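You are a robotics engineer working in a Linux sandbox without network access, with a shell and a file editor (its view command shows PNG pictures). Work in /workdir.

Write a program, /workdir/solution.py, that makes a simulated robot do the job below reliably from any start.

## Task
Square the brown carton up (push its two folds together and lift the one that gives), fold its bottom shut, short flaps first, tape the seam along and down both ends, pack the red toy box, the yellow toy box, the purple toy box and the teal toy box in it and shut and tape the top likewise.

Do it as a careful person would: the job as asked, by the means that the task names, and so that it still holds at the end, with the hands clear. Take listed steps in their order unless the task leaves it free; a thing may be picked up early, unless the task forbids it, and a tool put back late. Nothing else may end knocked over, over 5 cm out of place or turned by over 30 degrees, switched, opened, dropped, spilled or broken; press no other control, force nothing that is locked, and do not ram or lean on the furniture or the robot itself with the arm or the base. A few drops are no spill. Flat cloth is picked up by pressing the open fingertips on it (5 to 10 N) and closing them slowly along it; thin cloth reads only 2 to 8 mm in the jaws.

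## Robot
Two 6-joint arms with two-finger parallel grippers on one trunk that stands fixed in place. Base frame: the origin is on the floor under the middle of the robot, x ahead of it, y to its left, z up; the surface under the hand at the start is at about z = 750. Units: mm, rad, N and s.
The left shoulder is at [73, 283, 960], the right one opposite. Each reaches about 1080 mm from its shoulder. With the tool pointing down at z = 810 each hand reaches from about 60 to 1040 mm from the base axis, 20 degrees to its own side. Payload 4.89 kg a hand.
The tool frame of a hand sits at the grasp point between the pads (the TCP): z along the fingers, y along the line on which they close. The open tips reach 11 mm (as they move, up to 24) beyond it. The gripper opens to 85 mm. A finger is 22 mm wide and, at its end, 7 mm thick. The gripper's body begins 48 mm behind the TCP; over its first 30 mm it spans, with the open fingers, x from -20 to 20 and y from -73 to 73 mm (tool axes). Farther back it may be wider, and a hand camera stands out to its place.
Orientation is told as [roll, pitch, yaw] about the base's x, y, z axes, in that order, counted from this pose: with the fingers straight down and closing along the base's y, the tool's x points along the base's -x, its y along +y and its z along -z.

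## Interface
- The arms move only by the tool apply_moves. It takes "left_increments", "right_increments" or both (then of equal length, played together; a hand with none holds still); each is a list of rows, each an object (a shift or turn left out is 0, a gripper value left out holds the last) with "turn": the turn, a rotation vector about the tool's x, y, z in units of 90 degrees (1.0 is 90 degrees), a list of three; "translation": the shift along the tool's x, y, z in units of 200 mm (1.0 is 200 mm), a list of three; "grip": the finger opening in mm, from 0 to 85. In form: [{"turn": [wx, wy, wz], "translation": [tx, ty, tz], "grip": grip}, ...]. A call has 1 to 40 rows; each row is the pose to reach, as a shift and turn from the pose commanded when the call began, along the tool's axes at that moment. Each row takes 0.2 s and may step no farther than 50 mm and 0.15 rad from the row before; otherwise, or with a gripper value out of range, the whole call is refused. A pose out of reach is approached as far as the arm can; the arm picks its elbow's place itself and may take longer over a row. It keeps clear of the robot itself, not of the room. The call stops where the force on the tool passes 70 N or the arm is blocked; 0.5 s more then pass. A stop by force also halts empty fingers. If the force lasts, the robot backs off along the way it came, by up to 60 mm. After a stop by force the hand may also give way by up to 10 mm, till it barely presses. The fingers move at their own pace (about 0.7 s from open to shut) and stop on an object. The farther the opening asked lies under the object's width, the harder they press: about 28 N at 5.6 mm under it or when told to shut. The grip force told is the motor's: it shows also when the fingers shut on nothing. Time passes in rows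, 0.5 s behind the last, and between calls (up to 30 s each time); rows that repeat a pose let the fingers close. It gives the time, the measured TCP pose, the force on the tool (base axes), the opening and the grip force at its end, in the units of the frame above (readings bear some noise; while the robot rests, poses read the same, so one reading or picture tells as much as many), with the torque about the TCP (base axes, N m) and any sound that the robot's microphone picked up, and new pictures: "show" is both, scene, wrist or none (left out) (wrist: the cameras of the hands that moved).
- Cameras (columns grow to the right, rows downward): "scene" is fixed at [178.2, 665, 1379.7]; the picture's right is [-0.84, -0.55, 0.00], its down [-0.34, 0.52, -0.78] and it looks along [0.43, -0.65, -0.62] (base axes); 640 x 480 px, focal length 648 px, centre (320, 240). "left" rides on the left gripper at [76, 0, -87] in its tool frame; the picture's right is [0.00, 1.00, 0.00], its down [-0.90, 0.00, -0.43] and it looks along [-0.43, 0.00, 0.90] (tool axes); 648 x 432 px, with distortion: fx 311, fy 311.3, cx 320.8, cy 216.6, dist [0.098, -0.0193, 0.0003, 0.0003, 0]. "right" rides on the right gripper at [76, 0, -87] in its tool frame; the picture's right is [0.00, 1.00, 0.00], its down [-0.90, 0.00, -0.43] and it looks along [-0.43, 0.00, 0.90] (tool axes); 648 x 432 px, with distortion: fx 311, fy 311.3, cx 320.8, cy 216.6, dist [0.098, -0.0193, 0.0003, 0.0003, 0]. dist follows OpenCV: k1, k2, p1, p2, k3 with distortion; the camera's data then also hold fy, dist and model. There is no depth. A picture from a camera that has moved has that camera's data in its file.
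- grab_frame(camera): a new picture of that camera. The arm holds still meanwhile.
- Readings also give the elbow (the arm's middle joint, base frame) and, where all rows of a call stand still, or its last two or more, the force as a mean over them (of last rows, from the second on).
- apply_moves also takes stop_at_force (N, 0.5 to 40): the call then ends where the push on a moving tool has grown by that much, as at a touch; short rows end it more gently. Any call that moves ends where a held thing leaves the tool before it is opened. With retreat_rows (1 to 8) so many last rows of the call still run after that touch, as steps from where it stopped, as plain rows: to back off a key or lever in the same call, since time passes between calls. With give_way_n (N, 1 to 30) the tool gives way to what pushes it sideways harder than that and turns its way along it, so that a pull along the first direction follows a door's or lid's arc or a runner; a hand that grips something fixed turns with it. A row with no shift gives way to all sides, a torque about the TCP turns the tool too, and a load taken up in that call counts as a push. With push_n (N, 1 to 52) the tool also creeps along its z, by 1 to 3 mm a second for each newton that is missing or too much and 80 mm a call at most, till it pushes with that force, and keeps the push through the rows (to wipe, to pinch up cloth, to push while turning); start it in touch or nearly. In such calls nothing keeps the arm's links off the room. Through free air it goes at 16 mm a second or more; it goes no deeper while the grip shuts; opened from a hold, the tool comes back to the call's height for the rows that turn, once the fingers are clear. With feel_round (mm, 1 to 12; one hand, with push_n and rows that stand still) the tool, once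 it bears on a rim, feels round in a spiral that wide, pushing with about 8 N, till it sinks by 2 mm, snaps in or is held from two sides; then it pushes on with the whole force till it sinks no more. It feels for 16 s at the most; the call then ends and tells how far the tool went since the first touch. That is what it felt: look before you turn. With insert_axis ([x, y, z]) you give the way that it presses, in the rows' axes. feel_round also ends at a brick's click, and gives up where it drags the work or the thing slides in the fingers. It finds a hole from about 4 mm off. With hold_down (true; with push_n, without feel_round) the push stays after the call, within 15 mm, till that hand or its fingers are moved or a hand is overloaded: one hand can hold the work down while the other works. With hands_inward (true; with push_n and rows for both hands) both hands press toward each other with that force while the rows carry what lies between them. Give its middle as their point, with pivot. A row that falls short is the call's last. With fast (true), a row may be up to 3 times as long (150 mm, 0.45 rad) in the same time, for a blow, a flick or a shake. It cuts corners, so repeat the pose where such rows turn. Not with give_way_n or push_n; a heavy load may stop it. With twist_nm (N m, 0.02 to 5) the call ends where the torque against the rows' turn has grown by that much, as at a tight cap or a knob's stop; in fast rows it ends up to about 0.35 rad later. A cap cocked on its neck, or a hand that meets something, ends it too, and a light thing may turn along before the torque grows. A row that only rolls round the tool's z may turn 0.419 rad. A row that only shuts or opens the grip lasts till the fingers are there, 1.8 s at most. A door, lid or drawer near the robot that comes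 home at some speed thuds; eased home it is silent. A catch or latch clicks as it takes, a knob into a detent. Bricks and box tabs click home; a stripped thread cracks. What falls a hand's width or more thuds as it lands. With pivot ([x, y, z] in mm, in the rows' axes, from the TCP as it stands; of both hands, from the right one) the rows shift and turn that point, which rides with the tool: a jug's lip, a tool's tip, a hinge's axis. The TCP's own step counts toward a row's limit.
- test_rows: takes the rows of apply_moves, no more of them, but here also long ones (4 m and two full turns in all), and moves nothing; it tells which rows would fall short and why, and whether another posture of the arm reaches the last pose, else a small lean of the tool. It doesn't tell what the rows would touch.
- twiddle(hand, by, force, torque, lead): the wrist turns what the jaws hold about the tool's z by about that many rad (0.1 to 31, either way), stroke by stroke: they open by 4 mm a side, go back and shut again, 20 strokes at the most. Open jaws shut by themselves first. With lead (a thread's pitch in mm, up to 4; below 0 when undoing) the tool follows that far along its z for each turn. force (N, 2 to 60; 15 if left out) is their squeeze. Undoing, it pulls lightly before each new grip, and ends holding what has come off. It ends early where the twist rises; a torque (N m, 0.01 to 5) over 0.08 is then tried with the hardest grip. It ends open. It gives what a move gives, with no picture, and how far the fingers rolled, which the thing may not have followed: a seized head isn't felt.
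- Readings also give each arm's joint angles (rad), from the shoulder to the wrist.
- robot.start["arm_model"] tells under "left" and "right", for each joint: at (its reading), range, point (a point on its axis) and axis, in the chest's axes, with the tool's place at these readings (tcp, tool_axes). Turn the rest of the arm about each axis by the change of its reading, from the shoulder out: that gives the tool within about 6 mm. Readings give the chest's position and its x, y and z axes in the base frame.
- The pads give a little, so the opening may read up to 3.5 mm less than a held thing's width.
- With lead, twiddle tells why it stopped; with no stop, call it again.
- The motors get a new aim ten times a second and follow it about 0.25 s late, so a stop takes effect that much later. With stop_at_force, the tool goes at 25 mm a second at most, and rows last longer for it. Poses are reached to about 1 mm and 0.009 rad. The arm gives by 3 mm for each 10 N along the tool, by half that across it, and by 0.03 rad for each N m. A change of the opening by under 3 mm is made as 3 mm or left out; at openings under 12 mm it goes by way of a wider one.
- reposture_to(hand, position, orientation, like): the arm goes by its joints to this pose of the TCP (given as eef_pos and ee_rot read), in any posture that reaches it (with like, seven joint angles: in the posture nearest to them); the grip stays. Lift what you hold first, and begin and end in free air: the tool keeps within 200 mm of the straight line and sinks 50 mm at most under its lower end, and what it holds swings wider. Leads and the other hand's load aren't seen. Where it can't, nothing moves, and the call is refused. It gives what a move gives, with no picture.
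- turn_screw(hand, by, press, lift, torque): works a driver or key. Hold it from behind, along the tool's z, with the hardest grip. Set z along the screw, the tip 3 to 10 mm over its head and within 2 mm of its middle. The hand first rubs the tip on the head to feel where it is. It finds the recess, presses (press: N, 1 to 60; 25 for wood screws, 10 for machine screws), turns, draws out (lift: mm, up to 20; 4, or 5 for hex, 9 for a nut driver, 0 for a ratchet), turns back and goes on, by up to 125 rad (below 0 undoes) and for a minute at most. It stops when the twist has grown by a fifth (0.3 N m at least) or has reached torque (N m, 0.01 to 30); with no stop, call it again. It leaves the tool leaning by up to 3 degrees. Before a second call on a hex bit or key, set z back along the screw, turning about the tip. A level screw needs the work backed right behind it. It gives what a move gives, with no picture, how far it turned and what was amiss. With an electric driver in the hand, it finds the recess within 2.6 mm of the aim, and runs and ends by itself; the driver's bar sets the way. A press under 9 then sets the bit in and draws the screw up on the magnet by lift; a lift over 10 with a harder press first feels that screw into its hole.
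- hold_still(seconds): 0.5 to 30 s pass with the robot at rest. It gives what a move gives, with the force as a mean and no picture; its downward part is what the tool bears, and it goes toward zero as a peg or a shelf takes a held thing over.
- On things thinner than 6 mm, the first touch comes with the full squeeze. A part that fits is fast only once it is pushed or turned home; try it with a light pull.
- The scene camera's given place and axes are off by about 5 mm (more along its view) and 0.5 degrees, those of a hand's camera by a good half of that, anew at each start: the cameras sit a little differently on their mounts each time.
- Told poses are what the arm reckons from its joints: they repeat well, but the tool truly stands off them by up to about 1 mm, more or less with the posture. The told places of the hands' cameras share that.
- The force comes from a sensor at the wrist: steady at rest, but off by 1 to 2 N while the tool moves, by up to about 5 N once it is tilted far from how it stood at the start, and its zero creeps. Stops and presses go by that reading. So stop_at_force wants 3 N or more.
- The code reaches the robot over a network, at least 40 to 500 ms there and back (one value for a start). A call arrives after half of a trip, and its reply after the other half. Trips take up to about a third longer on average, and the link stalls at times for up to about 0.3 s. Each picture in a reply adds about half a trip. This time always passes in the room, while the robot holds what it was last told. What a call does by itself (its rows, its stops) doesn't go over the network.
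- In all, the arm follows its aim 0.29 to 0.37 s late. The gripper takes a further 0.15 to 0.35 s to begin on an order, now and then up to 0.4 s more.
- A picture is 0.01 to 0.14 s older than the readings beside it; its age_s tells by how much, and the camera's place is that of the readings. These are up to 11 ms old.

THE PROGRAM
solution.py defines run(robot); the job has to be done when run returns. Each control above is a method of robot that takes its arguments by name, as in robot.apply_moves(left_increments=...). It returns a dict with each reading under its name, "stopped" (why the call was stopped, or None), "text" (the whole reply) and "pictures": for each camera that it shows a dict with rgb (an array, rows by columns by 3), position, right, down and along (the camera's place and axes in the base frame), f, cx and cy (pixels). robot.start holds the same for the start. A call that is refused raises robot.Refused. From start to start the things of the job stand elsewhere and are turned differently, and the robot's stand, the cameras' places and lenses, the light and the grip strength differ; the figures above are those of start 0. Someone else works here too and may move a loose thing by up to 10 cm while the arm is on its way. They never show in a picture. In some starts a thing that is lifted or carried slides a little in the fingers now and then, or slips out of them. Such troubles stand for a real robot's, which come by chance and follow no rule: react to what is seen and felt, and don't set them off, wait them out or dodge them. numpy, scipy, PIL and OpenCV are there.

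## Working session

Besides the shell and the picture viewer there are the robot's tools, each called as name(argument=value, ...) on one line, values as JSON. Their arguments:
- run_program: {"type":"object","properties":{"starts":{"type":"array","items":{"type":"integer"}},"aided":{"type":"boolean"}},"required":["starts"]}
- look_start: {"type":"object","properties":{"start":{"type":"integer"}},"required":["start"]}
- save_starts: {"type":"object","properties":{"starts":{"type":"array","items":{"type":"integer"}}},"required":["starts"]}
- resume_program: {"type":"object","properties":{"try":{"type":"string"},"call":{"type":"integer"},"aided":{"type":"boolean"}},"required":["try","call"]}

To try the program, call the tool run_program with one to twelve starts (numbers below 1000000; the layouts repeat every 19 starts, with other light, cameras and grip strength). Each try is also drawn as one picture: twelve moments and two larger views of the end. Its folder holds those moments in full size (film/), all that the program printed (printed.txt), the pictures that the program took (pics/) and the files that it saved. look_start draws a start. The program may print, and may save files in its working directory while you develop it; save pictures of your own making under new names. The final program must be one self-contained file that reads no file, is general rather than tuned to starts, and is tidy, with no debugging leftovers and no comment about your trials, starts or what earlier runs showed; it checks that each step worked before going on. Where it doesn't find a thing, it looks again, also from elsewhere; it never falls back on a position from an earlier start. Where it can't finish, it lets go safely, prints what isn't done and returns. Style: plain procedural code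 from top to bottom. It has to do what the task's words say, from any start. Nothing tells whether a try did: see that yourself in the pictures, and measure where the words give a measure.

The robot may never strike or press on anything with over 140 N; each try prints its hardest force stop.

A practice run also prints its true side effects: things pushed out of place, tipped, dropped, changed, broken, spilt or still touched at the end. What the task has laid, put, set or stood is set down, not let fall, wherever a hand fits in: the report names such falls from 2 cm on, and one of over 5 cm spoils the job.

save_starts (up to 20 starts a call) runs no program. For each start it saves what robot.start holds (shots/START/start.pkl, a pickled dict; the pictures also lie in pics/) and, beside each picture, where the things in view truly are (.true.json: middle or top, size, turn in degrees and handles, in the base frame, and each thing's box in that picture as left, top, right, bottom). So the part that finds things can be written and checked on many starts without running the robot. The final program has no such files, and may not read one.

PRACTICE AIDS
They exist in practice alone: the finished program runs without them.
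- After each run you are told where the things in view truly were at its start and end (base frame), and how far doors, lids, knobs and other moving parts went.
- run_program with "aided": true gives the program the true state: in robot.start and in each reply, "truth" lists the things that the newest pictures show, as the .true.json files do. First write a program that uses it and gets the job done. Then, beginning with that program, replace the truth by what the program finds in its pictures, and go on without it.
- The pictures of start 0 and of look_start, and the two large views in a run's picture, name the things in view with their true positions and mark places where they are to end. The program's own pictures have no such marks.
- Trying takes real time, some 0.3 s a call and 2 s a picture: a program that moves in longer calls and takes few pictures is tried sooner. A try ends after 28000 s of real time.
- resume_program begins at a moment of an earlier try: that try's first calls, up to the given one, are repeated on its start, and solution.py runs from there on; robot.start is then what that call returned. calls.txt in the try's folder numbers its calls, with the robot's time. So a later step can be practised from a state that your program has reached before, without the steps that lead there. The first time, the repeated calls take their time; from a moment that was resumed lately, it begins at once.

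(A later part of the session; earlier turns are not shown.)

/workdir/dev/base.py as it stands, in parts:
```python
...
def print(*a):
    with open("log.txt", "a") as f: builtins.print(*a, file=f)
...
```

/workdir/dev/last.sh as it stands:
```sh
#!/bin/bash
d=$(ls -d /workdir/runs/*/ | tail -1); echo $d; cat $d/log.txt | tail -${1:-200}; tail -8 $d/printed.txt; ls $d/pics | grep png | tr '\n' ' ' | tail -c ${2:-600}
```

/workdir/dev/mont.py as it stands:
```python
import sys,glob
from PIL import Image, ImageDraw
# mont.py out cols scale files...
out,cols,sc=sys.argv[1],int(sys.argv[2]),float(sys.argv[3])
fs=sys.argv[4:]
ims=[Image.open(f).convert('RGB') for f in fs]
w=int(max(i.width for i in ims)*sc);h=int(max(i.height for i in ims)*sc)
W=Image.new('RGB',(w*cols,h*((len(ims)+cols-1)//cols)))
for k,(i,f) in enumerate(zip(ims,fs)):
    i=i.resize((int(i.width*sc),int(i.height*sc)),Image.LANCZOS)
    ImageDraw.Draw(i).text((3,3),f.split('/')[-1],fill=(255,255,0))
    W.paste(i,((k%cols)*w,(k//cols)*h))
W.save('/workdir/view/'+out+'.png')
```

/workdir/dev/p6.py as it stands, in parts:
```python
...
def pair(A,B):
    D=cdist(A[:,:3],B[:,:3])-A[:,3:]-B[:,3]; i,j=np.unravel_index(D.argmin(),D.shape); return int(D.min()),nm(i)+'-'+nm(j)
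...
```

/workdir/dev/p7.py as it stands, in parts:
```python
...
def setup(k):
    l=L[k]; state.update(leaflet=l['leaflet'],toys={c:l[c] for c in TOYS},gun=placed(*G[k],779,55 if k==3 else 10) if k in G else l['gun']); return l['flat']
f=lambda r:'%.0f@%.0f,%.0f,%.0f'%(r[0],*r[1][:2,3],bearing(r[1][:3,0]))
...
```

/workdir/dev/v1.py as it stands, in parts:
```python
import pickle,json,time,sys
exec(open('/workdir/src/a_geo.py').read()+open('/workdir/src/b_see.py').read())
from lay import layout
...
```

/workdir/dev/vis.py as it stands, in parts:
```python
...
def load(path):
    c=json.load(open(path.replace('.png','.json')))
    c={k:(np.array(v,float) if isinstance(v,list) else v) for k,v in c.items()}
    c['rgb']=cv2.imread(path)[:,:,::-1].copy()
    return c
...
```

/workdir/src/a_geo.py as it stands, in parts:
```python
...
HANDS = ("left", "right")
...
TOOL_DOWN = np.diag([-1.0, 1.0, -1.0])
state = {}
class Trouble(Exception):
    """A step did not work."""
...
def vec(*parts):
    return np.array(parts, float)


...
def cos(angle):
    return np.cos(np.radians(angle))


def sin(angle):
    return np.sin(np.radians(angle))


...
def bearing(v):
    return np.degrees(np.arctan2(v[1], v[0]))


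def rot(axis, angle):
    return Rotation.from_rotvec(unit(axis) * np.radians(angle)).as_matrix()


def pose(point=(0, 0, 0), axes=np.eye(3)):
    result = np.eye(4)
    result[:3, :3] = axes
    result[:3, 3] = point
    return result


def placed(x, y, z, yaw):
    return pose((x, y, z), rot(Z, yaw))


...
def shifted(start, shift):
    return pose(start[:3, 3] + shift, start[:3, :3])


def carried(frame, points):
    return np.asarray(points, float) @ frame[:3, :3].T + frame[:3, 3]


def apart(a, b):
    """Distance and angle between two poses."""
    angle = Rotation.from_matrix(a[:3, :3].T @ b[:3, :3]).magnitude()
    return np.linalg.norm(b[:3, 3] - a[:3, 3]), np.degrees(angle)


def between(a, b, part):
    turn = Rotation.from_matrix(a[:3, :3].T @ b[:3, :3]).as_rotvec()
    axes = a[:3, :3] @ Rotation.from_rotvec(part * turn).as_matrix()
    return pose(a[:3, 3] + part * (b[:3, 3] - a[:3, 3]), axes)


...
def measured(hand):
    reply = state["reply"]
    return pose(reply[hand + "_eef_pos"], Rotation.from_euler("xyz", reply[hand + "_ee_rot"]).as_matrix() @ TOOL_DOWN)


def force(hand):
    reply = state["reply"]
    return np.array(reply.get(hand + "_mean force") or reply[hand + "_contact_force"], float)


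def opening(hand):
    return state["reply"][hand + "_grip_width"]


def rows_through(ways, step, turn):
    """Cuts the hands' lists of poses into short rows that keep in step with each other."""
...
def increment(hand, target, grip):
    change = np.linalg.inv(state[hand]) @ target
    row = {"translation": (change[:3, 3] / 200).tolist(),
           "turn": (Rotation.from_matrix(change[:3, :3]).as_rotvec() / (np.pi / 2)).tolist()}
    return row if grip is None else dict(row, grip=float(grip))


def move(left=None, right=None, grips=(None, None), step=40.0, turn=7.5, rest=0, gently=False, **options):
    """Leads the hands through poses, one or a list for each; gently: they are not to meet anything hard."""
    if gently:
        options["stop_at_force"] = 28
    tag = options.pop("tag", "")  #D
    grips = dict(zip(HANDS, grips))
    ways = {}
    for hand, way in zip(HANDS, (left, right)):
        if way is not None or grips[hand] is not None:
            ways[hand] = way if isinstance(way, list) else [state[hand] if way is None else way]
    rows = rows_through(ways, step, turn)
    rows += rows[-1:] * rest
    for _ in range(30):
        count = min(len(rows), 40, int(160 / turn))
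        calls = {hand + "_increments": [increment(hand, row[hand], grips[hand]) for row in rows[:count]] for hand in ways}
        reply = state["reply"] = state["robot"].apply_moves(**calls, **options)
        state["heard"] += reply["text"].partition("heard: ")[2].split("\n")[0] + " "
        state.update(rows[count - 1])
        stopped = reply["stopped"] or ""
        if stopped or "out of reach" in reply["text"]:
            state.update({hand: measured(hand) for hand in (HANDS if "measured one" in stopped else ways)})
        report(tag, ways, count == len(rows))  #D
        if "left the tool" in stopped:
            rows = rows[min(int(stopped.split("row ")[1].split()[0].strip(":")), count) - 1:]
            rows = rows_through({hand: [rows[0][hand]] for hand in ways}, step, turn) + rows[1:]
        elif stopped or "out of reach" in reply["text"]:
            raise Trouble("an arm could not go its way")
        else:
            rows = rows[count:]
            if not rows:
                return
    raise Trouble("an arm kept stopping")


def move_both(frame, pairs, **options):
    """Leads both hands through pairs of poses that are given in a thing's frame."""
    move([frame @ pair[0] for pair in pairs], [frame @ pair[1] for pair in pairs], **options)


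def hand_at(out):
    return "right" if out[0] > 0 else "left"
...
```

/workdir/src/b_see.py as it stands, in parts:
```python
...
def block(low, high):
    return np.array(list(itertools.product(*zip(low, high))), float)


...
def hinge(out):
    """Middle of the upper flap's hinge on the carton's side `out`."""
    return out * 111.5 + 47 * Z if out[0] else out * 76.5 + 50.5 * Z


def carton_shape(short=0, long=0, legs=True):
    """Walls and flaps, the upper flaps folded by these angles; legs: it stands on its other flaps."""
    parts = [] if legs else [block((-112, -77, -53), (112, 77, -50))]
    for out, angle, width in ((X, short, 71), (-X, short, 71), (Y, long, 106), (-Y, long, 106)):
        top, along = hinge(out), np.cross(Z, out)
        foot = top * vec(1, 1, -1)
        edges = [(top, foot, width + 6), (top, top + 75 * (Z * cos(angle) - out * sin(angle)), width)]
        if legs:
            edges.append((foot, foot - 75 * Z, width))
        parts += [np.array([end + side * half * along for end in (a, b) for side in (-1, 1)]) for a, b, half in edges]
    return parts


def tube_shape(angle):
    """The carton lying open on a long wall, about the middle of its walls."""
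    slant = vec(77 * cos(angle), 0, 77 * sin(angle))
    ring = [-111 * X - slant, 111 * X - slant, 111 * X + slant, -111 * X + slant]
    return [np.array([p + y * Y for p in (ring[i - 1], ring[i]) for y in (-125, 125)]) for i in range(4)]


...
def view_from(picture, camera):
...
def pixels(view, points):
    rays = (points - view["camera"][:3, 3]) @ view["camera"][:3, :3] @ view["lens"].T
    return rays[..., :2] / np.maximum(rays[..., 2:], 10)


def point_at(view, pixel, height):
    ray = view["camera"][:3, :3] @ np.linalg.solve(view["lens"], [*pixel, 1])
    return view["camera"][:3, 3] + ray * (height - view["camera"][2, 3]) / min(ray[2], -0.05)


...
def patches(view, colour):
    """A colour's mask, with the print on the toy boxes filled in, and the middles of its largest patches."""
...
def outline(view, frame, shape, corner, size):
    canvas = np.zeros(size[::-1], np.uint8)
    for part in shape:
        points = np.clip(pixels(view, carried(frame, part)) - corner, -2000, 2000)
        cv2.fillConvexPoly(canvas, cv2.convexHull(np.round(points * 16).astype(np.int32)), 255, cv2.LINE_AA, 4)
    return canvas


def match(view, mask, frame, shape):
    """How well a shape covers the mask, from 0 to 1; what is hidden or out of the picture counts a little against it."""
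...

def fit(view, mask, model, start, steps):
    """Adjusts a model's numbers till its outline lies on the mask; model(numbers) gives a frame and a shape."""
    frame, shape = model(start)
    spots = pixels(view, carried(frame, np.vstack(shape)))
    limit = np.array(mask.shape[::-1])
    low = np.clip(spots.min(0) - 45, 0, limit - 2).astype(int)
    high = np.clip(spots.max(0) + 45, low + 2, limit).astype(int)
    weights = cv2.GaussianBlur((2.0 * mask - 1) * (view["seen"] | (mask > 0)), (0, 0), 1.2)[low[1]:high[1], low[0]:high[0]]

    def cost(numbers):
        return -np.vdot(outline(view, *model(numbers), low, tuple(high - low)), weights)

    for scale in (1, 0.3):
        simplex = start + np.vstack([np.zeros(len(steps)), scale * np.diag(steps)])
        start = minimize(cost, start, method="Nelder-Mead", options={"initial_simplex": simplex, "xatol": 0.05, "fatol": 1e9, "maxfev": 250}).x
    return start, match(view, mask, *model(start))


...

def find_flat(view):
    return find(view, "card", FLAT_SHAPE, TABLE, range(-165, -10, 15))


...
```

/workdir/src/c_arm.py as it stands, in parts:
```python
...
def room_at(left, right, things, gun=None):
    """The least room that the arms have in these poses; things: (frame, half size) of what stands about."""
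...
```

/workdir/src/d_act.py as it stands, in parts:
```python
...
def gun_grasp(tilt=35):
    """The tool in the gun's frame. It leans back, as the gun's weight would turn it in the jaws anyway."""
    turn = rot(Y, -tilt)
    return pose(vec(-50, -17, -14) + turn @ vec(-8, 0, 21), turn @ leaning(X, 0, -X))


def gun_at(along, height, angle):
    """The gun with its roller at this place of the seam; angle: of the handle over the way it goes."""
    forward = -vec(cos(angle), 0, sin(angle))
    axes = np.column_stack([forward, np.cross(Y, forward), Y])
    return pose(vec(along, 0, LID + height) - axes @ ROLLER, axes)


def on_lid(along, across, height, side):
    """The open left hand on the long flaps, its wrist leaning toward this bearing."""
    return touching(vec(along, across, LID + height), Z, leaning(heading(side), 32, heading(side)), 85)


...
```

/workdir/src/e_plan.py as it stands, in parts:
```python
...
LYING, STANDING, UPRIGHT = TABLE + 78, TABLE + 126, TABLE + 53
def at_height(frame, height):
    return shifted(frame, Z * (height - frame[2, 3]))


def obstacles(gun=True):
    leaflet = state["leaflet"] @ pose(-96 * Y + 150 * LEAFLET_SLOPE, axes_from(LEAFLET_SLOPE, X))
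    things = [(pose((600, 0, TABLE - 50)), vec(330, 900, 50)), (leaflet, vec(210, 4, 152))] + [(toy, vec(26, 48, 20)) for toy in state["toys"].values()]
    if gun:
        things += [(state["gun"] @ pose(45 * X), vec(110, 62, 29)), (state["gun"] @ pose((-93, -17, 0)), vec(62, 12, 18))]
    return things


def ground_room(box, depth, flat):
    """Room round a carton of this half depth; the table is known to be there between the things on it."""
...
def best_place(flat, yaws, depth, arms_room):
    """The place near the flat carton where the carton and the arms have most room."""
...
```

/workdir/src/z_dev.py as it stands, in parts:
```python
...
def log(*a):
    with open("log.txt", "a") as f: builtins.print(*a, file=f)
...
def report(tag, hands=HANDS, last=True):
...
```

```bash
cd /workdir; dev/last.sh 65 | grep -v None | cut -c1-150;  d=$(ls -d runs/*/ | tail -1); python3 dev/mont.py a 1 0.8 $(ls $d/pics/*.png | tail -n 1)
```

```text
/workdir/runs/057_start1/
      gun in hand [ 1.   0.7 -6. ] [-91.5 -16.9   3.5] 5.9 0
      [-78, 12, 76] d -2.3 F [-1.4  0.3 11.7] [-79.4   1.4  14.5]
      [-76, 12, 68] d -4.6 F [-0.5  0.   6.4] [-75.3   0.4  14.2]
      [-74, 12, 60] d -5.1 F [-0.  -0.3  3.2] [-72.3   0.3  13.9]
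      [-72, 12, 52] d -4.5 F [-0.1 -0.2  4.8] [-70.5   0.4  13.5]
      [-70, 12, 45] d -4.4 F [-0.4 -0.5  5. ] [-67.9   1.3  13.2]
-64 4.0 4.7 rip
-58 3.9 4.2 rip
-52 3.7 3.7 rip
-46 3.6 3.6 rip
-40 3.5 3.5 rip
-34 3.4 3.5 rip
-28 3.2 3.4 rip
-22 3.1 3.2 rip
-16 3.0 3.0 rip
-10 2.8 2.8 rip
-4 2.7 2.4 rip
2 2.6 2.9 rip
8 2.5 2.6 rip
14 2.3 2.1 rip
20 2.2 2.5 rip
26 2.1 1.7 rip
32 2.0 2.3 rip
38 1.8 1.0 rip
44 1.7 1.3 rip
50 1.6 1.6 rip
56 1.4 1.1 rip
62 1.3 1.0 rip
68 1.2 1.4 rip
74 1.1 1.5 rip
80 0.9 1.2 rip
86 0.8 0.4 rip
92 0.7 0.7 rip
98 0.5 0.6 rip
#35 t338 free | R 342,-86,1158 F-1.3,0.6,-4.5 w22
       bB=89 fB=89 lB=89 rB=89 bW=89 lW=90 rW=90 (array([ 505. , -252.5,  876. ]), -45.0, 90)
164_right.png 203_left.png 
```

View /workdir/view/a.png

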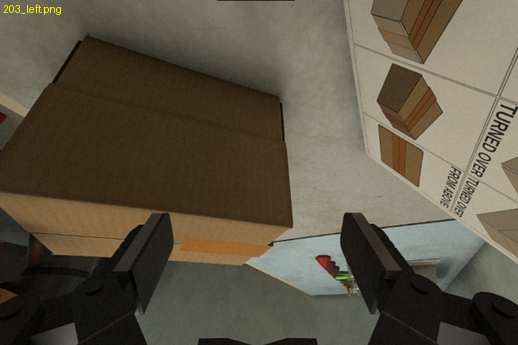

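```bash
cd /workdir; cat > dev/pic.py <<'E'
import glob,json,sys
exec(''.join(open(f).read() for f in sorted(glob.glob('/workdir/src/[a-h]_*.py'))))
from PIL import Image
np.set_printoptions(precision=1,suppress=True,linewidth=200)
state.update(casts={},mounts={})
def picture(f):
    j=json.load(open(f[:-4]+'.json')); j=dict(j); j['rgb']=np.array(Image.open(f).convert('RGB')); return j
E
cat runs/057_start1/pics/203_left.json | head -c 600; cd dev; python3 - <<'E'
from pic import *
p=picture('/workdir/runs/057_start1/pics/203_left.png')
print(p.keys())
E
```

```text
{"position": [700.6, -64.7, 1007.0], "right": [0.9054, -0.4246, 0.0004], "down": [-0.2291, -0.4877, 0.8424], "along": [-0.3575, -0.7627, -0.5389], "f": 311.0, "cx": 320.8, "cy": 216.6, "fy": 311.3, "dist": [0.098, -0.0193, 0.0003, 0.0003, 0], "model": "radial", "age_s": 0.044}dict_keys(['position', 'right', 'down', 'along', 'f', 'cx', 'cy', 'fy', 'dist', 'model', 'age_s', 'rgb'])
```

```bash
cd /workdir/dev; python3 - <<'E'
from pic import *
p=picture('/workdir/runs/057_start1/pics/203_left.png')
v=view_from(p,'left'); box=placed(505,-252.5,876,135)
K=v['lens']
for px in ((182/.8,243/.8),(270/.8,246/.8)):
    u=cv2.undistortPoints(np.array([[px]],float),K,np.array(p['dist']),P=K)[0,0]
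    print(carried(np.linalg.inv(box),point_at(v,u,929)))
E
```

```text
[-20.5  -8.7  53. ]
[-108.5  -27.7   53. ]
```

```bash
cd /workdir/dev; cat > p14.py <<'E'
import sys
import p7
from p7 import *
TH=int(sys.argv[1])
def best_hold(box, ahead):
    if ahead:
        holds = [on_lid(68, 0, 0, side) for side in (210, 330)]
        checks = [((-160, 65, 88), vec(0, -200, 70)), ((-150, -62, 88), 65 * Z), ((-150, -62, 88), 0 * Z), ((-100, 22, 88), 15 * Z)]
    else:
        holds = [on_lid(along, -20, 0, side) for along, side in ((0, 210), (-40, 250), (-40, 290))]
        checks = [((120, -64, TH), 0 * Z), ((136, -12, TH), 0 * Z), ((0, 12, 65), vec(0, -150, 30)), ((100, 12, 42), 25 * Z), ((120, -64, 50), 0 * Z), ((150, -64, 55), 0 * Z)]
    things = obstacles(gun=False)
    if box[2,3]<UPRIGHT+5: things=things[:2]
    rooms=[];whys=[]
    for hold in holds:
        r=[(room_at(box @ shifted(hold, shift), box @ gun_at(*place) @ gun_grasp(40), things, box @ gun_at(*place)),state['why']) for place, shift in checks]
        rooms.append(min(r))
    state['w2']=max(rooms)[1]
    return max(rooms)[0], None
p7.best_hold=best_hold
def tape_room(place,enough):
    room=60
    for h,ahead in ((UPRIGHT,False),(STANDING,False),(UPRIGHT,True),(STANDING,True)):
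        r=best_hold(at_height(place,h),ahead)[0]
        if r<room: room=r; state['w3']=state['w2']+('U' if h==UPRIGHT else 'S')
        if room<enough: break
    return room
for k in (0,1,2,3,4,5,8,10,12,14,16):
    flat=setup(k); out=''
    for yaws in ((105,120),(135,150),(-120,-135)):
        W=best_place(flat,yaws,80,tape_room)
        tape_room(W[1],-99); out+=' | %s %s g%.0f'%(f(W),state['w3'],ground_room(W[1],80,flat))
    print(TH,k,out,flush=True)
E
(OMP_NUM_THREADS=1 python3 p14.py 22 > /tmp/a.txt &  OMP_NUM_THREADS=1 python3 p14.py 30 > /tmp/b.txt; wait); cat /tmp/a.txt /tmp/b.txt
```

```text
22 0  | 10@534,-225,120 RmastU g110 | 30@574,-185,150 RmastU g55 | 23@494,-265,-120 armsU g35
22 1  | 5@527,-235,120 RmastU g79 | 30@567,-275,135 RmastU g32 | 23@487,-235,-120 armsU g60
22 2  | -0@535,-245,120 thing1U g58 | 22@555,-285,135 thing1U g30 | 23@475,-325,-135 armsU g35
22 3  | -38@634,-124,120 armsS g-1 | 37@694,-184,150 thing0U g37 | -81@634,-184,-135 RfarS g-61
22 4  | -11@482,-334,120 LfarS g-5 | -1@522,-294,135 thing1U g6 | 23@462,-214,-120 armsU g64
22 5  | -8@508,-200,120 thing1U g20 | -4@508,-300,135 RelbowU g11 | 23@468,-220,-120 armsU g54
22 8  | -13@507,-178,120 thing1U g6 | -5@507,-298,135 thing1U g10 | 23@467,-178,-120 armsU g41
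22 10  | -13@501,-185,120 thing1U g7 | -16@501,-305,135 thing1U g6 | 23@401,-225,-120 armsU g47
22 12  | 1@521,-219,120 RmastU g4 | 8@541,-199,150 RelbowU g20 | 23@461,-159,-120 armsU g69
22 14  | 5@537,-215,120 armsS g14 | 29@597,-235,135 LfarS g45 | 11@537,-335,-135 RfarS g11
22 16  | -39@634,-133,120 armsS g-5 | 36@694,-193,150 thing0U g36 | -79@634,-193,-135 RfarS g-66
30 0  | 10@534,-225,120 armsS g110 | 38@554,-265,135 thing0U g86 | 23@494,-265,-120 armsU g35
30 1  | 12@527,-235,120 LfarS g79 | 34@547,-275,135 RelbowU g50 | 23@487,-235,-120 armsU g60
30 2  | 5@515,-265,120 LfarS g77 | 26@555,-245,135 thing1U g29 | 23@475,-325,-135 armsU g35
30 3  | -50@634,-64,120 armsS g-5 | 37@694,-184,150 thing0U g37 | -81@634,-184,-135 RfarS g-61
30 4  | -6@462,-334,120 RmastU g-5 | 5@502,-274,135 RmastU g11 | 23@462,-214,-120 armsU g64
30 5  | -5@468,-320,120 RmastU g12 | 6@508,-280,135 thing1U g11 | 23@468,-220,-120 armsU g54
30 8  | -10@467,-338,120 thing1U g-5 | -1@487,-278,135 RmastU g14 | 23@467,-178,-120 armsU g41
30 10  | -13@501,-185,120 thing1U g7 | -7@461,-285,135 RmastU g18 | 23@401,-225,-120 armsU g47
30 12  | 4@521,-219,120 RmastU g4 | 17@521,-179,150 RmastU g43 | 23@461,-159,-120 armsU g69
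30 14  | 4@537,-235,120 LfarS g28 | 38@557,-275,135 thing0U g51 | 11@537,-335,-135 RfarS g11
30 16  | -49@634,-53,120 armsS g-3 | 36@694,-193,150 thing0U g36 | -79@634,-193,-135 RfarS g-66
```

```bash
cd /workdir/src; cp -r ../src ../src_v1; python3 - <<'E'
s=open('a_geo.py').read()
a=s.index('def move(left=None'); 
s=s[:a]+'''def move(left=None, right=None, grips=(None, None), step=40.0, turn=7.5, rest=0, gently=False, **options):
    """Leads the hands through poses, one or a list for each; gently: they are not to meet anything hard."""
    tag = options.pop("tag", "")  #D
    if gently:
        options["stop_at_force"] = 28
    grips = dict(zip(HANDS, grips))
    ways = {}
    for hand, way in zip(HANDS, (left, right)):
        if way is not None or grips[hand] is not None:
            ways[hand] = way if isinstance(way, list) else [state[hand] if way is None else way]
    rows = rows_through(ways, step, turn)
    rows += rows[-1:] * rest
    state["views"] = None
    for _ in range(30):
        count = min(len(rows), 40, int(160 / turn))
        calls = {hand + "_increments": [increment(hand, row[hand], grips[hand]) for row in rows[:count]] for hand in ways}
        reply = state["reply"] = state["robot"].apply_moves(**calls, **options)
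        state["heard"] += reply["text"].partition("heard: ")[2].split("\\n")[0] + " "
        state.update(rows[count - 1])
        stopped = reply["stopped"] or ("out of reach" if "out of reach" in reply["text"] else "")
        if stopped:
            state.update({hand: measured(hand) for hand in (HANDS if "measured one" in stopped else ways)})
        report(tag, ways, count == len(rows))  #D
        check_hold()
        if "left the tool" in stopped:
            rows = rows[min(int(stopped.split("row ")[1].split()[0].strip(":")), count) - 1:]
            rows = rows_through({hand: [rows[0][hand]] for hand in ways}, step, turn) + rows[1:]
        elif stopped:
            raise Trouble("an arm could not go its way")
        else:
            rows = rows[count:]
            if not rows:
                return
    raise Trouble("an arm kept stopping")


def check_hold():
    held = state["held"]
    if held and opening(held["hand"]) < held["width"] - 6:
        state["held"] = None
        raise Trouble("the %s slipped out of the fingers" % held["name"])


def move_hand(hand, way, grip=None, **options):
    move(**{hand: way}, grips=[grip if other == hand else None for other in HANDS], **options)


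def hand_at(out):
    return "right" if out[0] > 0 else "left"


def move_at(box, out, way, **options):
    """Leads the hand at one end of the carton through poses in the carton's frame."""
    move_hand(hand_at(out), [box @ p for p in way], **options)


def move_both(frame, pairs, **options):
    """Leads both hands through pairs of poses that are given in a thing's frame."""
    move([frame @ pair[0] for pair in pairs], [frame @ pair[1] for pair in pairs], **options)


def feel(hand, start, way, push, reach):
    """Steps from a free pose along a way till the hand pushes with this force; tells how far that was."""
    move_hand(hand, start, step=15, rest=3, tag="free")
    state["free force"], depth, felt = force(hand), 0.0, 0.0
    while felt < push - 0.6:
        depth += np.clip((push - felt) * 0.3, 0.6, 3) if way[2] else np.clip((push - felt) * 1.2, 1, 5)
        if depth > reach:
            raise Trouble("the %s hand did not meet what it felt for" % hand)
        move_hand(hand, shifted(start, depth * way), rest=2, tag=None)
        felt = (state["free force"] - force(hand)) @ way
    log("      felt %.1f at %.1f" % (felt, depth))  #D
    return depth


def raised(target, height):
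    return shifted(target, Z * max(0, height - target[2, 3]))


def resting(hand):
    return pose((320, 580 if hand == "left" else -580, 1120), TOOL_DOWN)


def way_room(ways):
    """The least room that the arms have between the first and the last of these poses."""
    things = obstacles()
    rows = [{**{hand: state[hand] for hand in HANDS}, **row} for row in rows_through(ways, 50, 12)]
    return min(room_at(row["left"], row["right"], things, gun_held_at(row["right"])) for row in rows)


def travel(left=None, right=None, height=1070, **options):
    """Goes up, across and down; where that is too tight, higher up or by way of the places of rest."""
    targets = {hand: target for hand, target in zip(HANDS, (left, right)) if target is not None}
    routes = []
    for level, detours in itertools.product((height, height + 70), ((), ("left",), ("right",), HANDS)):
        route = {}
        for hand, target in targets.items():
            if apart(state[hand], target)[0] + apart(state[hand], target)[1] < 30:
                route[hand] = [target]
                continue
            start, end = raised(state[hand], level), raised(target, level)
            route[hand] = [start, resting(hand) if hand in detours else between(start, end, 0.5), end, target]
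        routes.append((way_room(route), route))
        if routes[-1][0] >= 8:
            break
    log("      route %d room %.0f %s" % (len(routes), max(r[0] for r in routes), state["why"])) if len(routes) > 1 else 0  #D
    move(**max(routes, key=lambda option: round(option[0]))[1], **options)


'''
open('a_geo.py','w').write(s)

s=open('b_see.py').read()
a=s.index('def carton_shape'); b=s.index('def tube_shape')
s=s[:a]+'''def carton_shape(short, far, near, legs):
    """Walls and flaps, the upper flaps folded by these angles; legs: it stands on its other flaps."""
    parts = [] if legs else [block((-112, -77, -53), (112, 77, -50))]
    for out, angle, width in ((X, short, 71), (-X, short, 71), (Y, far, 106), (-Y, near, 106)):
        top, along = hinge(out), np.cross(Z, out)
        foot = top * vec(1, 1, -1)
        edges = [(top, foot, width + 6), (top, top + 75 * (Z * cos(angle) - out * sin(angle)), width)]
        if legs:
            edges.append((foot, foot - 75 * Z, width))
        parts += [np.array([end + side * half * along for end in (a, b) for side in (-1, 1)]) for a, b, half in edges]
    return parts


'''+s[b:]
a=s.index('def fit('); b=s.index('def find_flat')
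s=s[:a]+'''def fit(sights, model, start, steps):
    """Adjusts a model's numbers till its outline lies on the masks; sights: (view, mask) pairs.

    model(numbers) gives a frame and a shape. Tells the match and the numbers.
    """
    frame, shape = model(start)
    windows = []
    for view, mask in sights:
        spots = pixels(view, carried(frame, np.vstack(shape)))
        limit = np.array(mask.shape[::-1])
        low = np.clip(spots.min(0) - 60, 0, limit - 2).astype(int)
        high = np.clip(spots.max(0) + 60, low + 2, limit).astype(int)
        weights = cv2.GaussianBlur((2.0 * mask - 1) * (view["seen"] | (mask > 0)), (0, 0), 1.2).astype(np.float32)
        windows.append((view, low, tuple(high - low), weights[low[1]:high[1], low[0]:high[0]].copy()))

    def cost(numbers):
        drawing = model(numbers)
        return -sum(float(np.vdot(outline(view, *drawing, low, size), weights)) for view, low, size, weights in windows)

    for scale in (1, 0.3):
        simplex = start + np.vstack([np.zeros(len(steps)), scale * np.diag(steps)])
        start = minimize(cost, start, method="Nelder-Mead", options={"initial_simplex": simplex, "xatol": 0.05, "fatol": 1e9, "maxfev": 250}).x
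    return np.mean([match(view, mask, *model(start)) for view, mask in sights]), start


def refine(sights, frame, shape):
    """Shifts and turns a shape on the table till it fits; tells the match and the frame."""
    def model(numbers):
        return placed(*numbers[:2], frame[2, 3], numbers[2]), shape

    quality, numbers = fit(sights, model, np.r_[frame[:2, 3], bearing(frame[:3, 0])], (12, 12, 6))
    return quality, model(numbers)[0]


def find(view, colour, shape, height, yaws, anchor=np.zeros(3)):
    """The best place of a shape in a view, as (match, frame); anchor: the middle of its largest patch of colour."""
    mask, middles = patches(view, colour)
    best = (0.0, None)
    for middle in middles:
        point = point_at(view, middle, height + anchor[2])
        guesses = [placed(*(point - rot(Z, yaw) @ anchor)[:2], height, yaw) for yaw in yaws]
        quality, frame = refine([(view, mask)], max(guesses, key=lambda guess: match(view, mask, guess, shape)), shape)
        if quality > best[0] and 100 < frame[0, 3] < 1200 and abs(frame[1, 3]) < 900:
            best = (quality, frame)
    return best


'''+s[b:]
open('b_see.py','w').write(s)
E
cd ../dev; python3 - <<'E'
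from pic import *
import time
R='/workdir/runs/'
for fs,box,sh in (((R+'049_start1/pics/230_left.png',R+'049_start1/pics/231_right.png'),placed(518.5,-264.5,876,-44),carton_shape(90,90,90,True)),
   ((R+'047_start1/pics/111_left.png',R+'047_start1/pics/112_right.png'),placed(506,-253,876,-45),carton_shape(86,43,43,True)),
   ((R+'047_start1/pics/067_left.png',R+'047_start1/pics/068_right.png'),placed(508,-255,876,-45),carton_shape(0,0,0,True))):
    for c in('left','right'): view_from(picture(R+'047_start1/../../shots/1/pics/000_%s.png'%c),c)
    vs=[view_from(picture(f),f[:-4].split('_')[-1]) for f in fs]
    S=[(v,patches(v,'card')[0]) for v in vs]
    for sub in (S,S[:1],S[1:]):
        t=time.time(); q,F=refine(sub,box@placed(8,-6,0,3),sh); D=np.linalg.inv(box)@F
        print('%.2f'%q,D[:2,3],'%.1f'%bearing(D[:3,0]),'%.1fs'%(time.time()-t))
    print([ '%.2f'%refine(S,box,carton_shape(*a,True))[0] for a in ((0,0,0),(86,45,0),(86,45,45),(90,90,90))])
E
```

```text
0.96 [-0.9 -0.4] -0.3 0.1s
0.98 [ 3.7 -0.2] -0.1 0.0s
0.97 [-2.7 -0.9] 0.2 0.0s
['0.76', '0.92', '0.94', '0.96']
0.88 [0.2 1.8] -0.4 0.1s
0.92 [2.8 1.2] -0.0 0.0s
0.89 [-2.2  7.3] 2.2 0.0s
['0.61', '0.81', '0.88', '0.85']
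0.94 [1.2 1.7] -0.1 0.1s
0.95 [2.7 2. ] -0.1 0.0s
0.95 [-0.4  1.9] -0.0 0.0s
['0.94', '0.88', '0.89', '0.91']
```

```bash
cd /workdir/src; ls -la; wc -l *.py; cat build.py; cat a_geo.py
```

```text
total 92
drwxr-xr-x  2 agent agent  4096 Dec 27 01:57 .
drwxr-xr-x 11 agent agent  4096 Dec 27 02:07 ..
-rw-r--r--  1 agent agent  9209 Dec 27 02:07 a_geo.py
-rw-r--r--  1 agent agent 10332 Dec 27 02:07 b_see.py
-rw-r--r--  1 agent agent   594 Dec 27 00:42 build.py
-rw-r--r--  1 agent agent  3931 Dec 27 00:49 c_arm.py
-rw-r--r--  1 agent agent 15069 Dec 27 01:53 d_act.py
-rw-r--r--  1 agent agent  4124 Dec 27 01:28 e_plan.py
-rw-r--r--  1 agent agent   306 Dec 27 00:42 t1.py
-rw-r--r--  1 agent agent   259 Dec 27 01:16 t2.py
-rw-r--r--  1 agent agent   474 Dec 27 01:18 t3.py
-rw-r--r--  1 agent agent   664 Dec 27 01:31 t4.py
-rw-r--r--  1 agent agent   780 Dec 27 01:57 t5.py
-rw-r--r--  1 agent agent  4823 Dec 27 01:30 z_dev.py
  256 a_geo.py
  220 b_see.py
   16 build.py
   66 c_arm.py
  288 d_act.py
   93 e_plan.py
    9 t1.py
    5 t2.py
   11 t3.py
   15 t4.py
   15 t5.py
   78 z_dev.py
 1072 total
import sys,re
# build.py dev main.py | build.py final
mode=sys.argv[1]; import glob,os
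os.chdir('/workdir/src')
parts=sorted(glob.glob('[a-h]_*.py'))
if mode=='dev': parts+=['z_dev.py']+sys.argv[2:]
out=[]
for p in parts:
    for l in open(p).read().split('\n')[:-1]:
        if mode=='final':
            l=re.sub(r'; peek\(.*\)  #D$','',l)
            if l.endswith('#D'): continue
            l=re.sub(r', tag=("[^"]*"|tag)','',l)
        out.append(l)
open('/workdir/solution.py','w').write('\n'.join(out)+'\n')
compile(open('/workdir/solution.py').read(),'s','exec'); print('ok',len(out))
"""Square up a flat carton, tape its bottom, pack four toy boxes and tape its top.

Lengths are in mm and angles in degrees. Poses are 4 x 4 matrices in the base frame.
The carton's frame sits in the middle of its walls: x along the seam, from the left
end to the right one, y away from the robot, z up.
"""
import itertools

import cv2
import numpy as np
from scipy.optimize import minimize
from scipy.spatial import ConvexHull
from scipy.spatial.distance import cdist
from scipy.spatial.transform import Rotation

HANDS = ("left", "right")
X, Y, Z = np.eye(3)
TABLE = 750.0
TOOL_DOWN = np.diag([-1.0, 1.0, -1.0])

state = {}


class Trouble(Exception):
    """A step did not work."""


# ---------------------------------------------------------------- geometry

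def vec(*parts):
    return np.array(parts, float)


def unit(v):
    return np.asarray(v, float) / np.linalg.norm(v)


def cos(angle):
    return np.cos(np.radians(angle))


def sin(angle):
    return np.sin(np.radians(angle))


def heading(angle):
    return vec(cos(angle), sin(angle), 0)


def bearing(v):
    return np.degrees(np.arctan2(v[1], v[0]))


def rot(axis, angle):
    return Rotation.from_rotvec(unit(axis) * np.radians(angle)).as_matrix()


def pose(point=(0, 0, 0), axes=np.eye(3)):
    result = np.eye(4)
    result[:3, :3] = axes
    result[:3, 3] = point
    return result


def placed(x, y, z, yaw):
    return pose((x, y, z), rot(Z, yaw))


def axes_from(z, x):
    """Axes with the given z, and with x as near to the given one as can be."""
    z = unit(z)
    x = unit(x - z * (x @ z))
    return np.column_stack([x, np.cross(z, x), z])


def shifted(start, shift):
    return pose(start[:3, 3] + shift, start[:3, :3])


def carried(frame, points):
    return np.asarray(points, float) @ frame[:3, :3].T + frame[:3, 3]


def apart(a, b):
    """Distance and angle between two poses."""
    angle = Rotation.from_matrix(a[:3, :3].T @ b[:3, :3]).magnitude()
    return np.linalg.norm(b[:3, 3] - a[:3, 3]), np.degrees(angle)


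def between(a, b, part):
    turn = Rotation.from_matrix(a[:3, :3].T @ b[:3, :3]).as_rotvec()
    axes = a[:3, :3] @ Rotation.from_rotvec(part * turn).as_matrix()
    return pose(a[:3, 3] + part * (b[:3, 3] - a[:3, 3]), axes)


def leaning(toward, tilt, camera):
    """Axes of a tool that points down, its wrist tilted toward one side."""
    return axes_from(-Z * cos(tilt) - toward * sin(tilt), camera)


def tip_reach(opening):
    return np.sqrt(57.0 ** 2 - (opening / 2 - 6) ** 2) - 32.8


def touching(point, normal, axes, opening=0, finger=0):
    """Tool pose in which a fingertip meets a surface; finger -1 or 1 names one of the open pair."""
    half = vec(11, 3.5 if finger else 7, 0)
    middle = vec(0, finger * (opening / 2 + 3.5), tip_reach(opening))
    return pose(point - axes @ (middle - half * np.clip(4 * normal @ axes, -1, 1)), axes)


# ---------------------------------------------------------------- moving

def measured(hand):
    reply = state["reply"]
    return pose(reply[hand + "_eef_pos"], Rotation.from_euler("xyz", reply[hand + "_ee_rot"]).as_matrix() @ TOOL_DOWN)


def force(hand):
    reply = state["reply"]
    return np.array(reply.get(hand + "_mean force") or reply[hand + "_contact_force"], float)


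def opening(hand):
    return state["reply"][hand + "_grip_width"]


def rows_through(ways, step, turn):
    """Cuts the hands' lists of poses into short rows that keep in step with each other."""
    legs = max(len(way) for way in ways.values())
    ways = {hand: [state[hand]] + way + way[-1:] * (legs - len(way)) for hand, way in ways.items()}
    rows = []
    for leg in range(legs):
        spans = [apart(way[leg], way[leg + 1]) for way in ways.values()]
        count = max(1, int(np.ceil(max(max(d / step, a / turn) for d, a in spans) - 1e-6)))
        for i in range(1, count + 1):
            rows.append({hand: between(way[leg], way[leg + 1], i / count) for hand, way in ways.items()})
    return rows


def increment(hand, target, grip):
    change = np.linalg.inv(state[hand]) @ target
    row = {"translation": (change[:3, 3] / 200).tolist(),
           "turn": (Rotation.from_matrix(change[:3, :3]).as_rotvec() / (np.pi / 2)).tolist()}
    return row if grip is None else dict(row, grip=float(grip))


def move(left=None, right=None, grips=(None, None), step=40.0, turn=7.5, rest=0, gently=False, **options):
    """Leads the hands through poses, one or a list for each; gently: they are not to meet anything hard."""
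    tag = options.pop("tag", "")  #D
    if gently:
        options["stop_at_force"] = 28
    grips = dict(zip(HANDS, grips))
    ways = {}
    for hand, way in zip(HANDS, (left, right)):
        if way is not None or grips[hand] is not None:
            ways[hand] = way if isinstance(way, list) else [state[hand] if way is None else way]
    rows = rows_through(ways, step, turn)
    rows += rows[-1:] * rest
    state["views"] = None
    for _ in range(30):
        count = min(len(rows), 40, int(160 / turn))
        calls = {hand + "_increments": [increment(hand, row[hand], grips[hand]) for row in rows[:count]] for hand in ways}
        reply = state["reply"] = state["robot"].apply_moves(**calls, **options)
        state["heard"] += reply["text"].partition("heard: ")[2].split("\n")[0] + " "
        state.update(rows[count - 1])
        stopped = reply["stopped"] or ("out of reach" if "out of reach" in reply["text"] else "")
        if stopped:
            state.update({hand: measured(hand) for hand in (HANDS if "measured one" in stopped else ways)})
        report(tag, ways, count == len(rows))  #D
        check_hold()
        if "left the tool" in stopped:
            rows = rows[min(int(stopped.split("row ")[1].split()[0].strip(":")), count) - 1:]
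            rows = rows_through({hand: [rows[0][hand]] for hand in ways}, step, turn) + rows[1:]
        elif stopped:
            raise Trouble("an arm could not go its way")
        else:
            rows = rows[count:]
            if not rows:
                return
    raise Trouble("an arm kept stopping")


def check_hold():
    held = state["held"]
    if held and opening(held["hand"]) < held["width"] - 6:
        state["held"] = None
        raise Trouble("the %s slipped out of the fingers" % held["name"])


def move_hand(hand, way, grip=None, **options):
    move(**{hand: way}, grips=[grip if other == hand else None for other in HANDS], **options)


def hand_at(out):
    return "right" if out[0] > 0 else "left"


def move_at(box, out, way, **options):
    """Leads the hand at one end of the carton through poses in the carton's frame."""
    move_hand(hand_at(out), [box @ p for p in way], **options)


def move_both(frame, pairs, **options):
    """Leads both hands through pairs of poses that are given in a thing's frame."""
    move([frame @ pair[0] for pair in pairs], [frame @ pair[1] for pair in pairs], **options)


def feel(hand, start, way, push, reach):
    """Steps from a free pose along a way till the hand pushes with this force; tells how far that was."""
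    move_hand(hand, start, step=15, rest=3, tag="free")
    state["free force"], depth, felt = force(hand), 0.0, 0.0
    while felt < push - 0.6:
        depth += np.clip((push - felt) * 0.3, 0.6, 3) if way[2] else np.clip((push - felt) * 1.2, 1, 5)
        if depth > reach:
            raise Trouble("the %s hand did not meet what it felt for" % hand)
        move_hand(hand, shifted(start, depth * way), rest=2, tag=None)
        felt = (state["free force"] - force(hand)) @ way
    log("      felt %.1f at %.1f" % (felt, depth))  #D
    return depth


def raised(target, height):
    return shifted(target, Z * max(0, height - target[2, 3]))


def resting(hand):
    return pose((320, 580 if hand == "left" else -580, 1120), TOOL_DOWN)


def way_room(ways):
    """The least room that the arms have between the first and the last of these poses."""
    things = obstacles()
    rows = [{**{hand: state[hand] for hand in HANDS}, **row} for row in rows_through(ways, 50, 12)]
    return min(room_at(row["left"], row["right"], things, gun_held_at(row["right"])) for row in rows)


def travel(left=None, right=None, height=1070, **options):
    """Goes up, across and down; where that is too tight, higher up or by way of the places of rest."""
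    targets = {hand: target for hand, target in zip(HANDS, (left, right)) if target is not None}
    routes = []
    for level, detours in itertools.product((height, height + 70), ((), ("left",), ("right",), HANDS)):
        route = {}
        for hand, target in targets.items():
            if apart(state[hand], target)[0] + apart(state[hand], target)[1] < 30:
                route[hand] = [target]
                continue
            start, end = raised(state[hand], level), raised(target, level)
            route[hand] = [start, resting(hand) if hand in detours else between(start, end, 0.5), end, target]
        routes.append((way_room(route), route))
        if routes[-1][0] >= 8:
            break
    log("      route %d room %.0f %s" % (len(routes), max(r[0] for r in routes), state["why"])) if len(routes) > 1 else 0  #D
    move(**max(routes, key=lambda option: round(option[0]))[1], **options)
```

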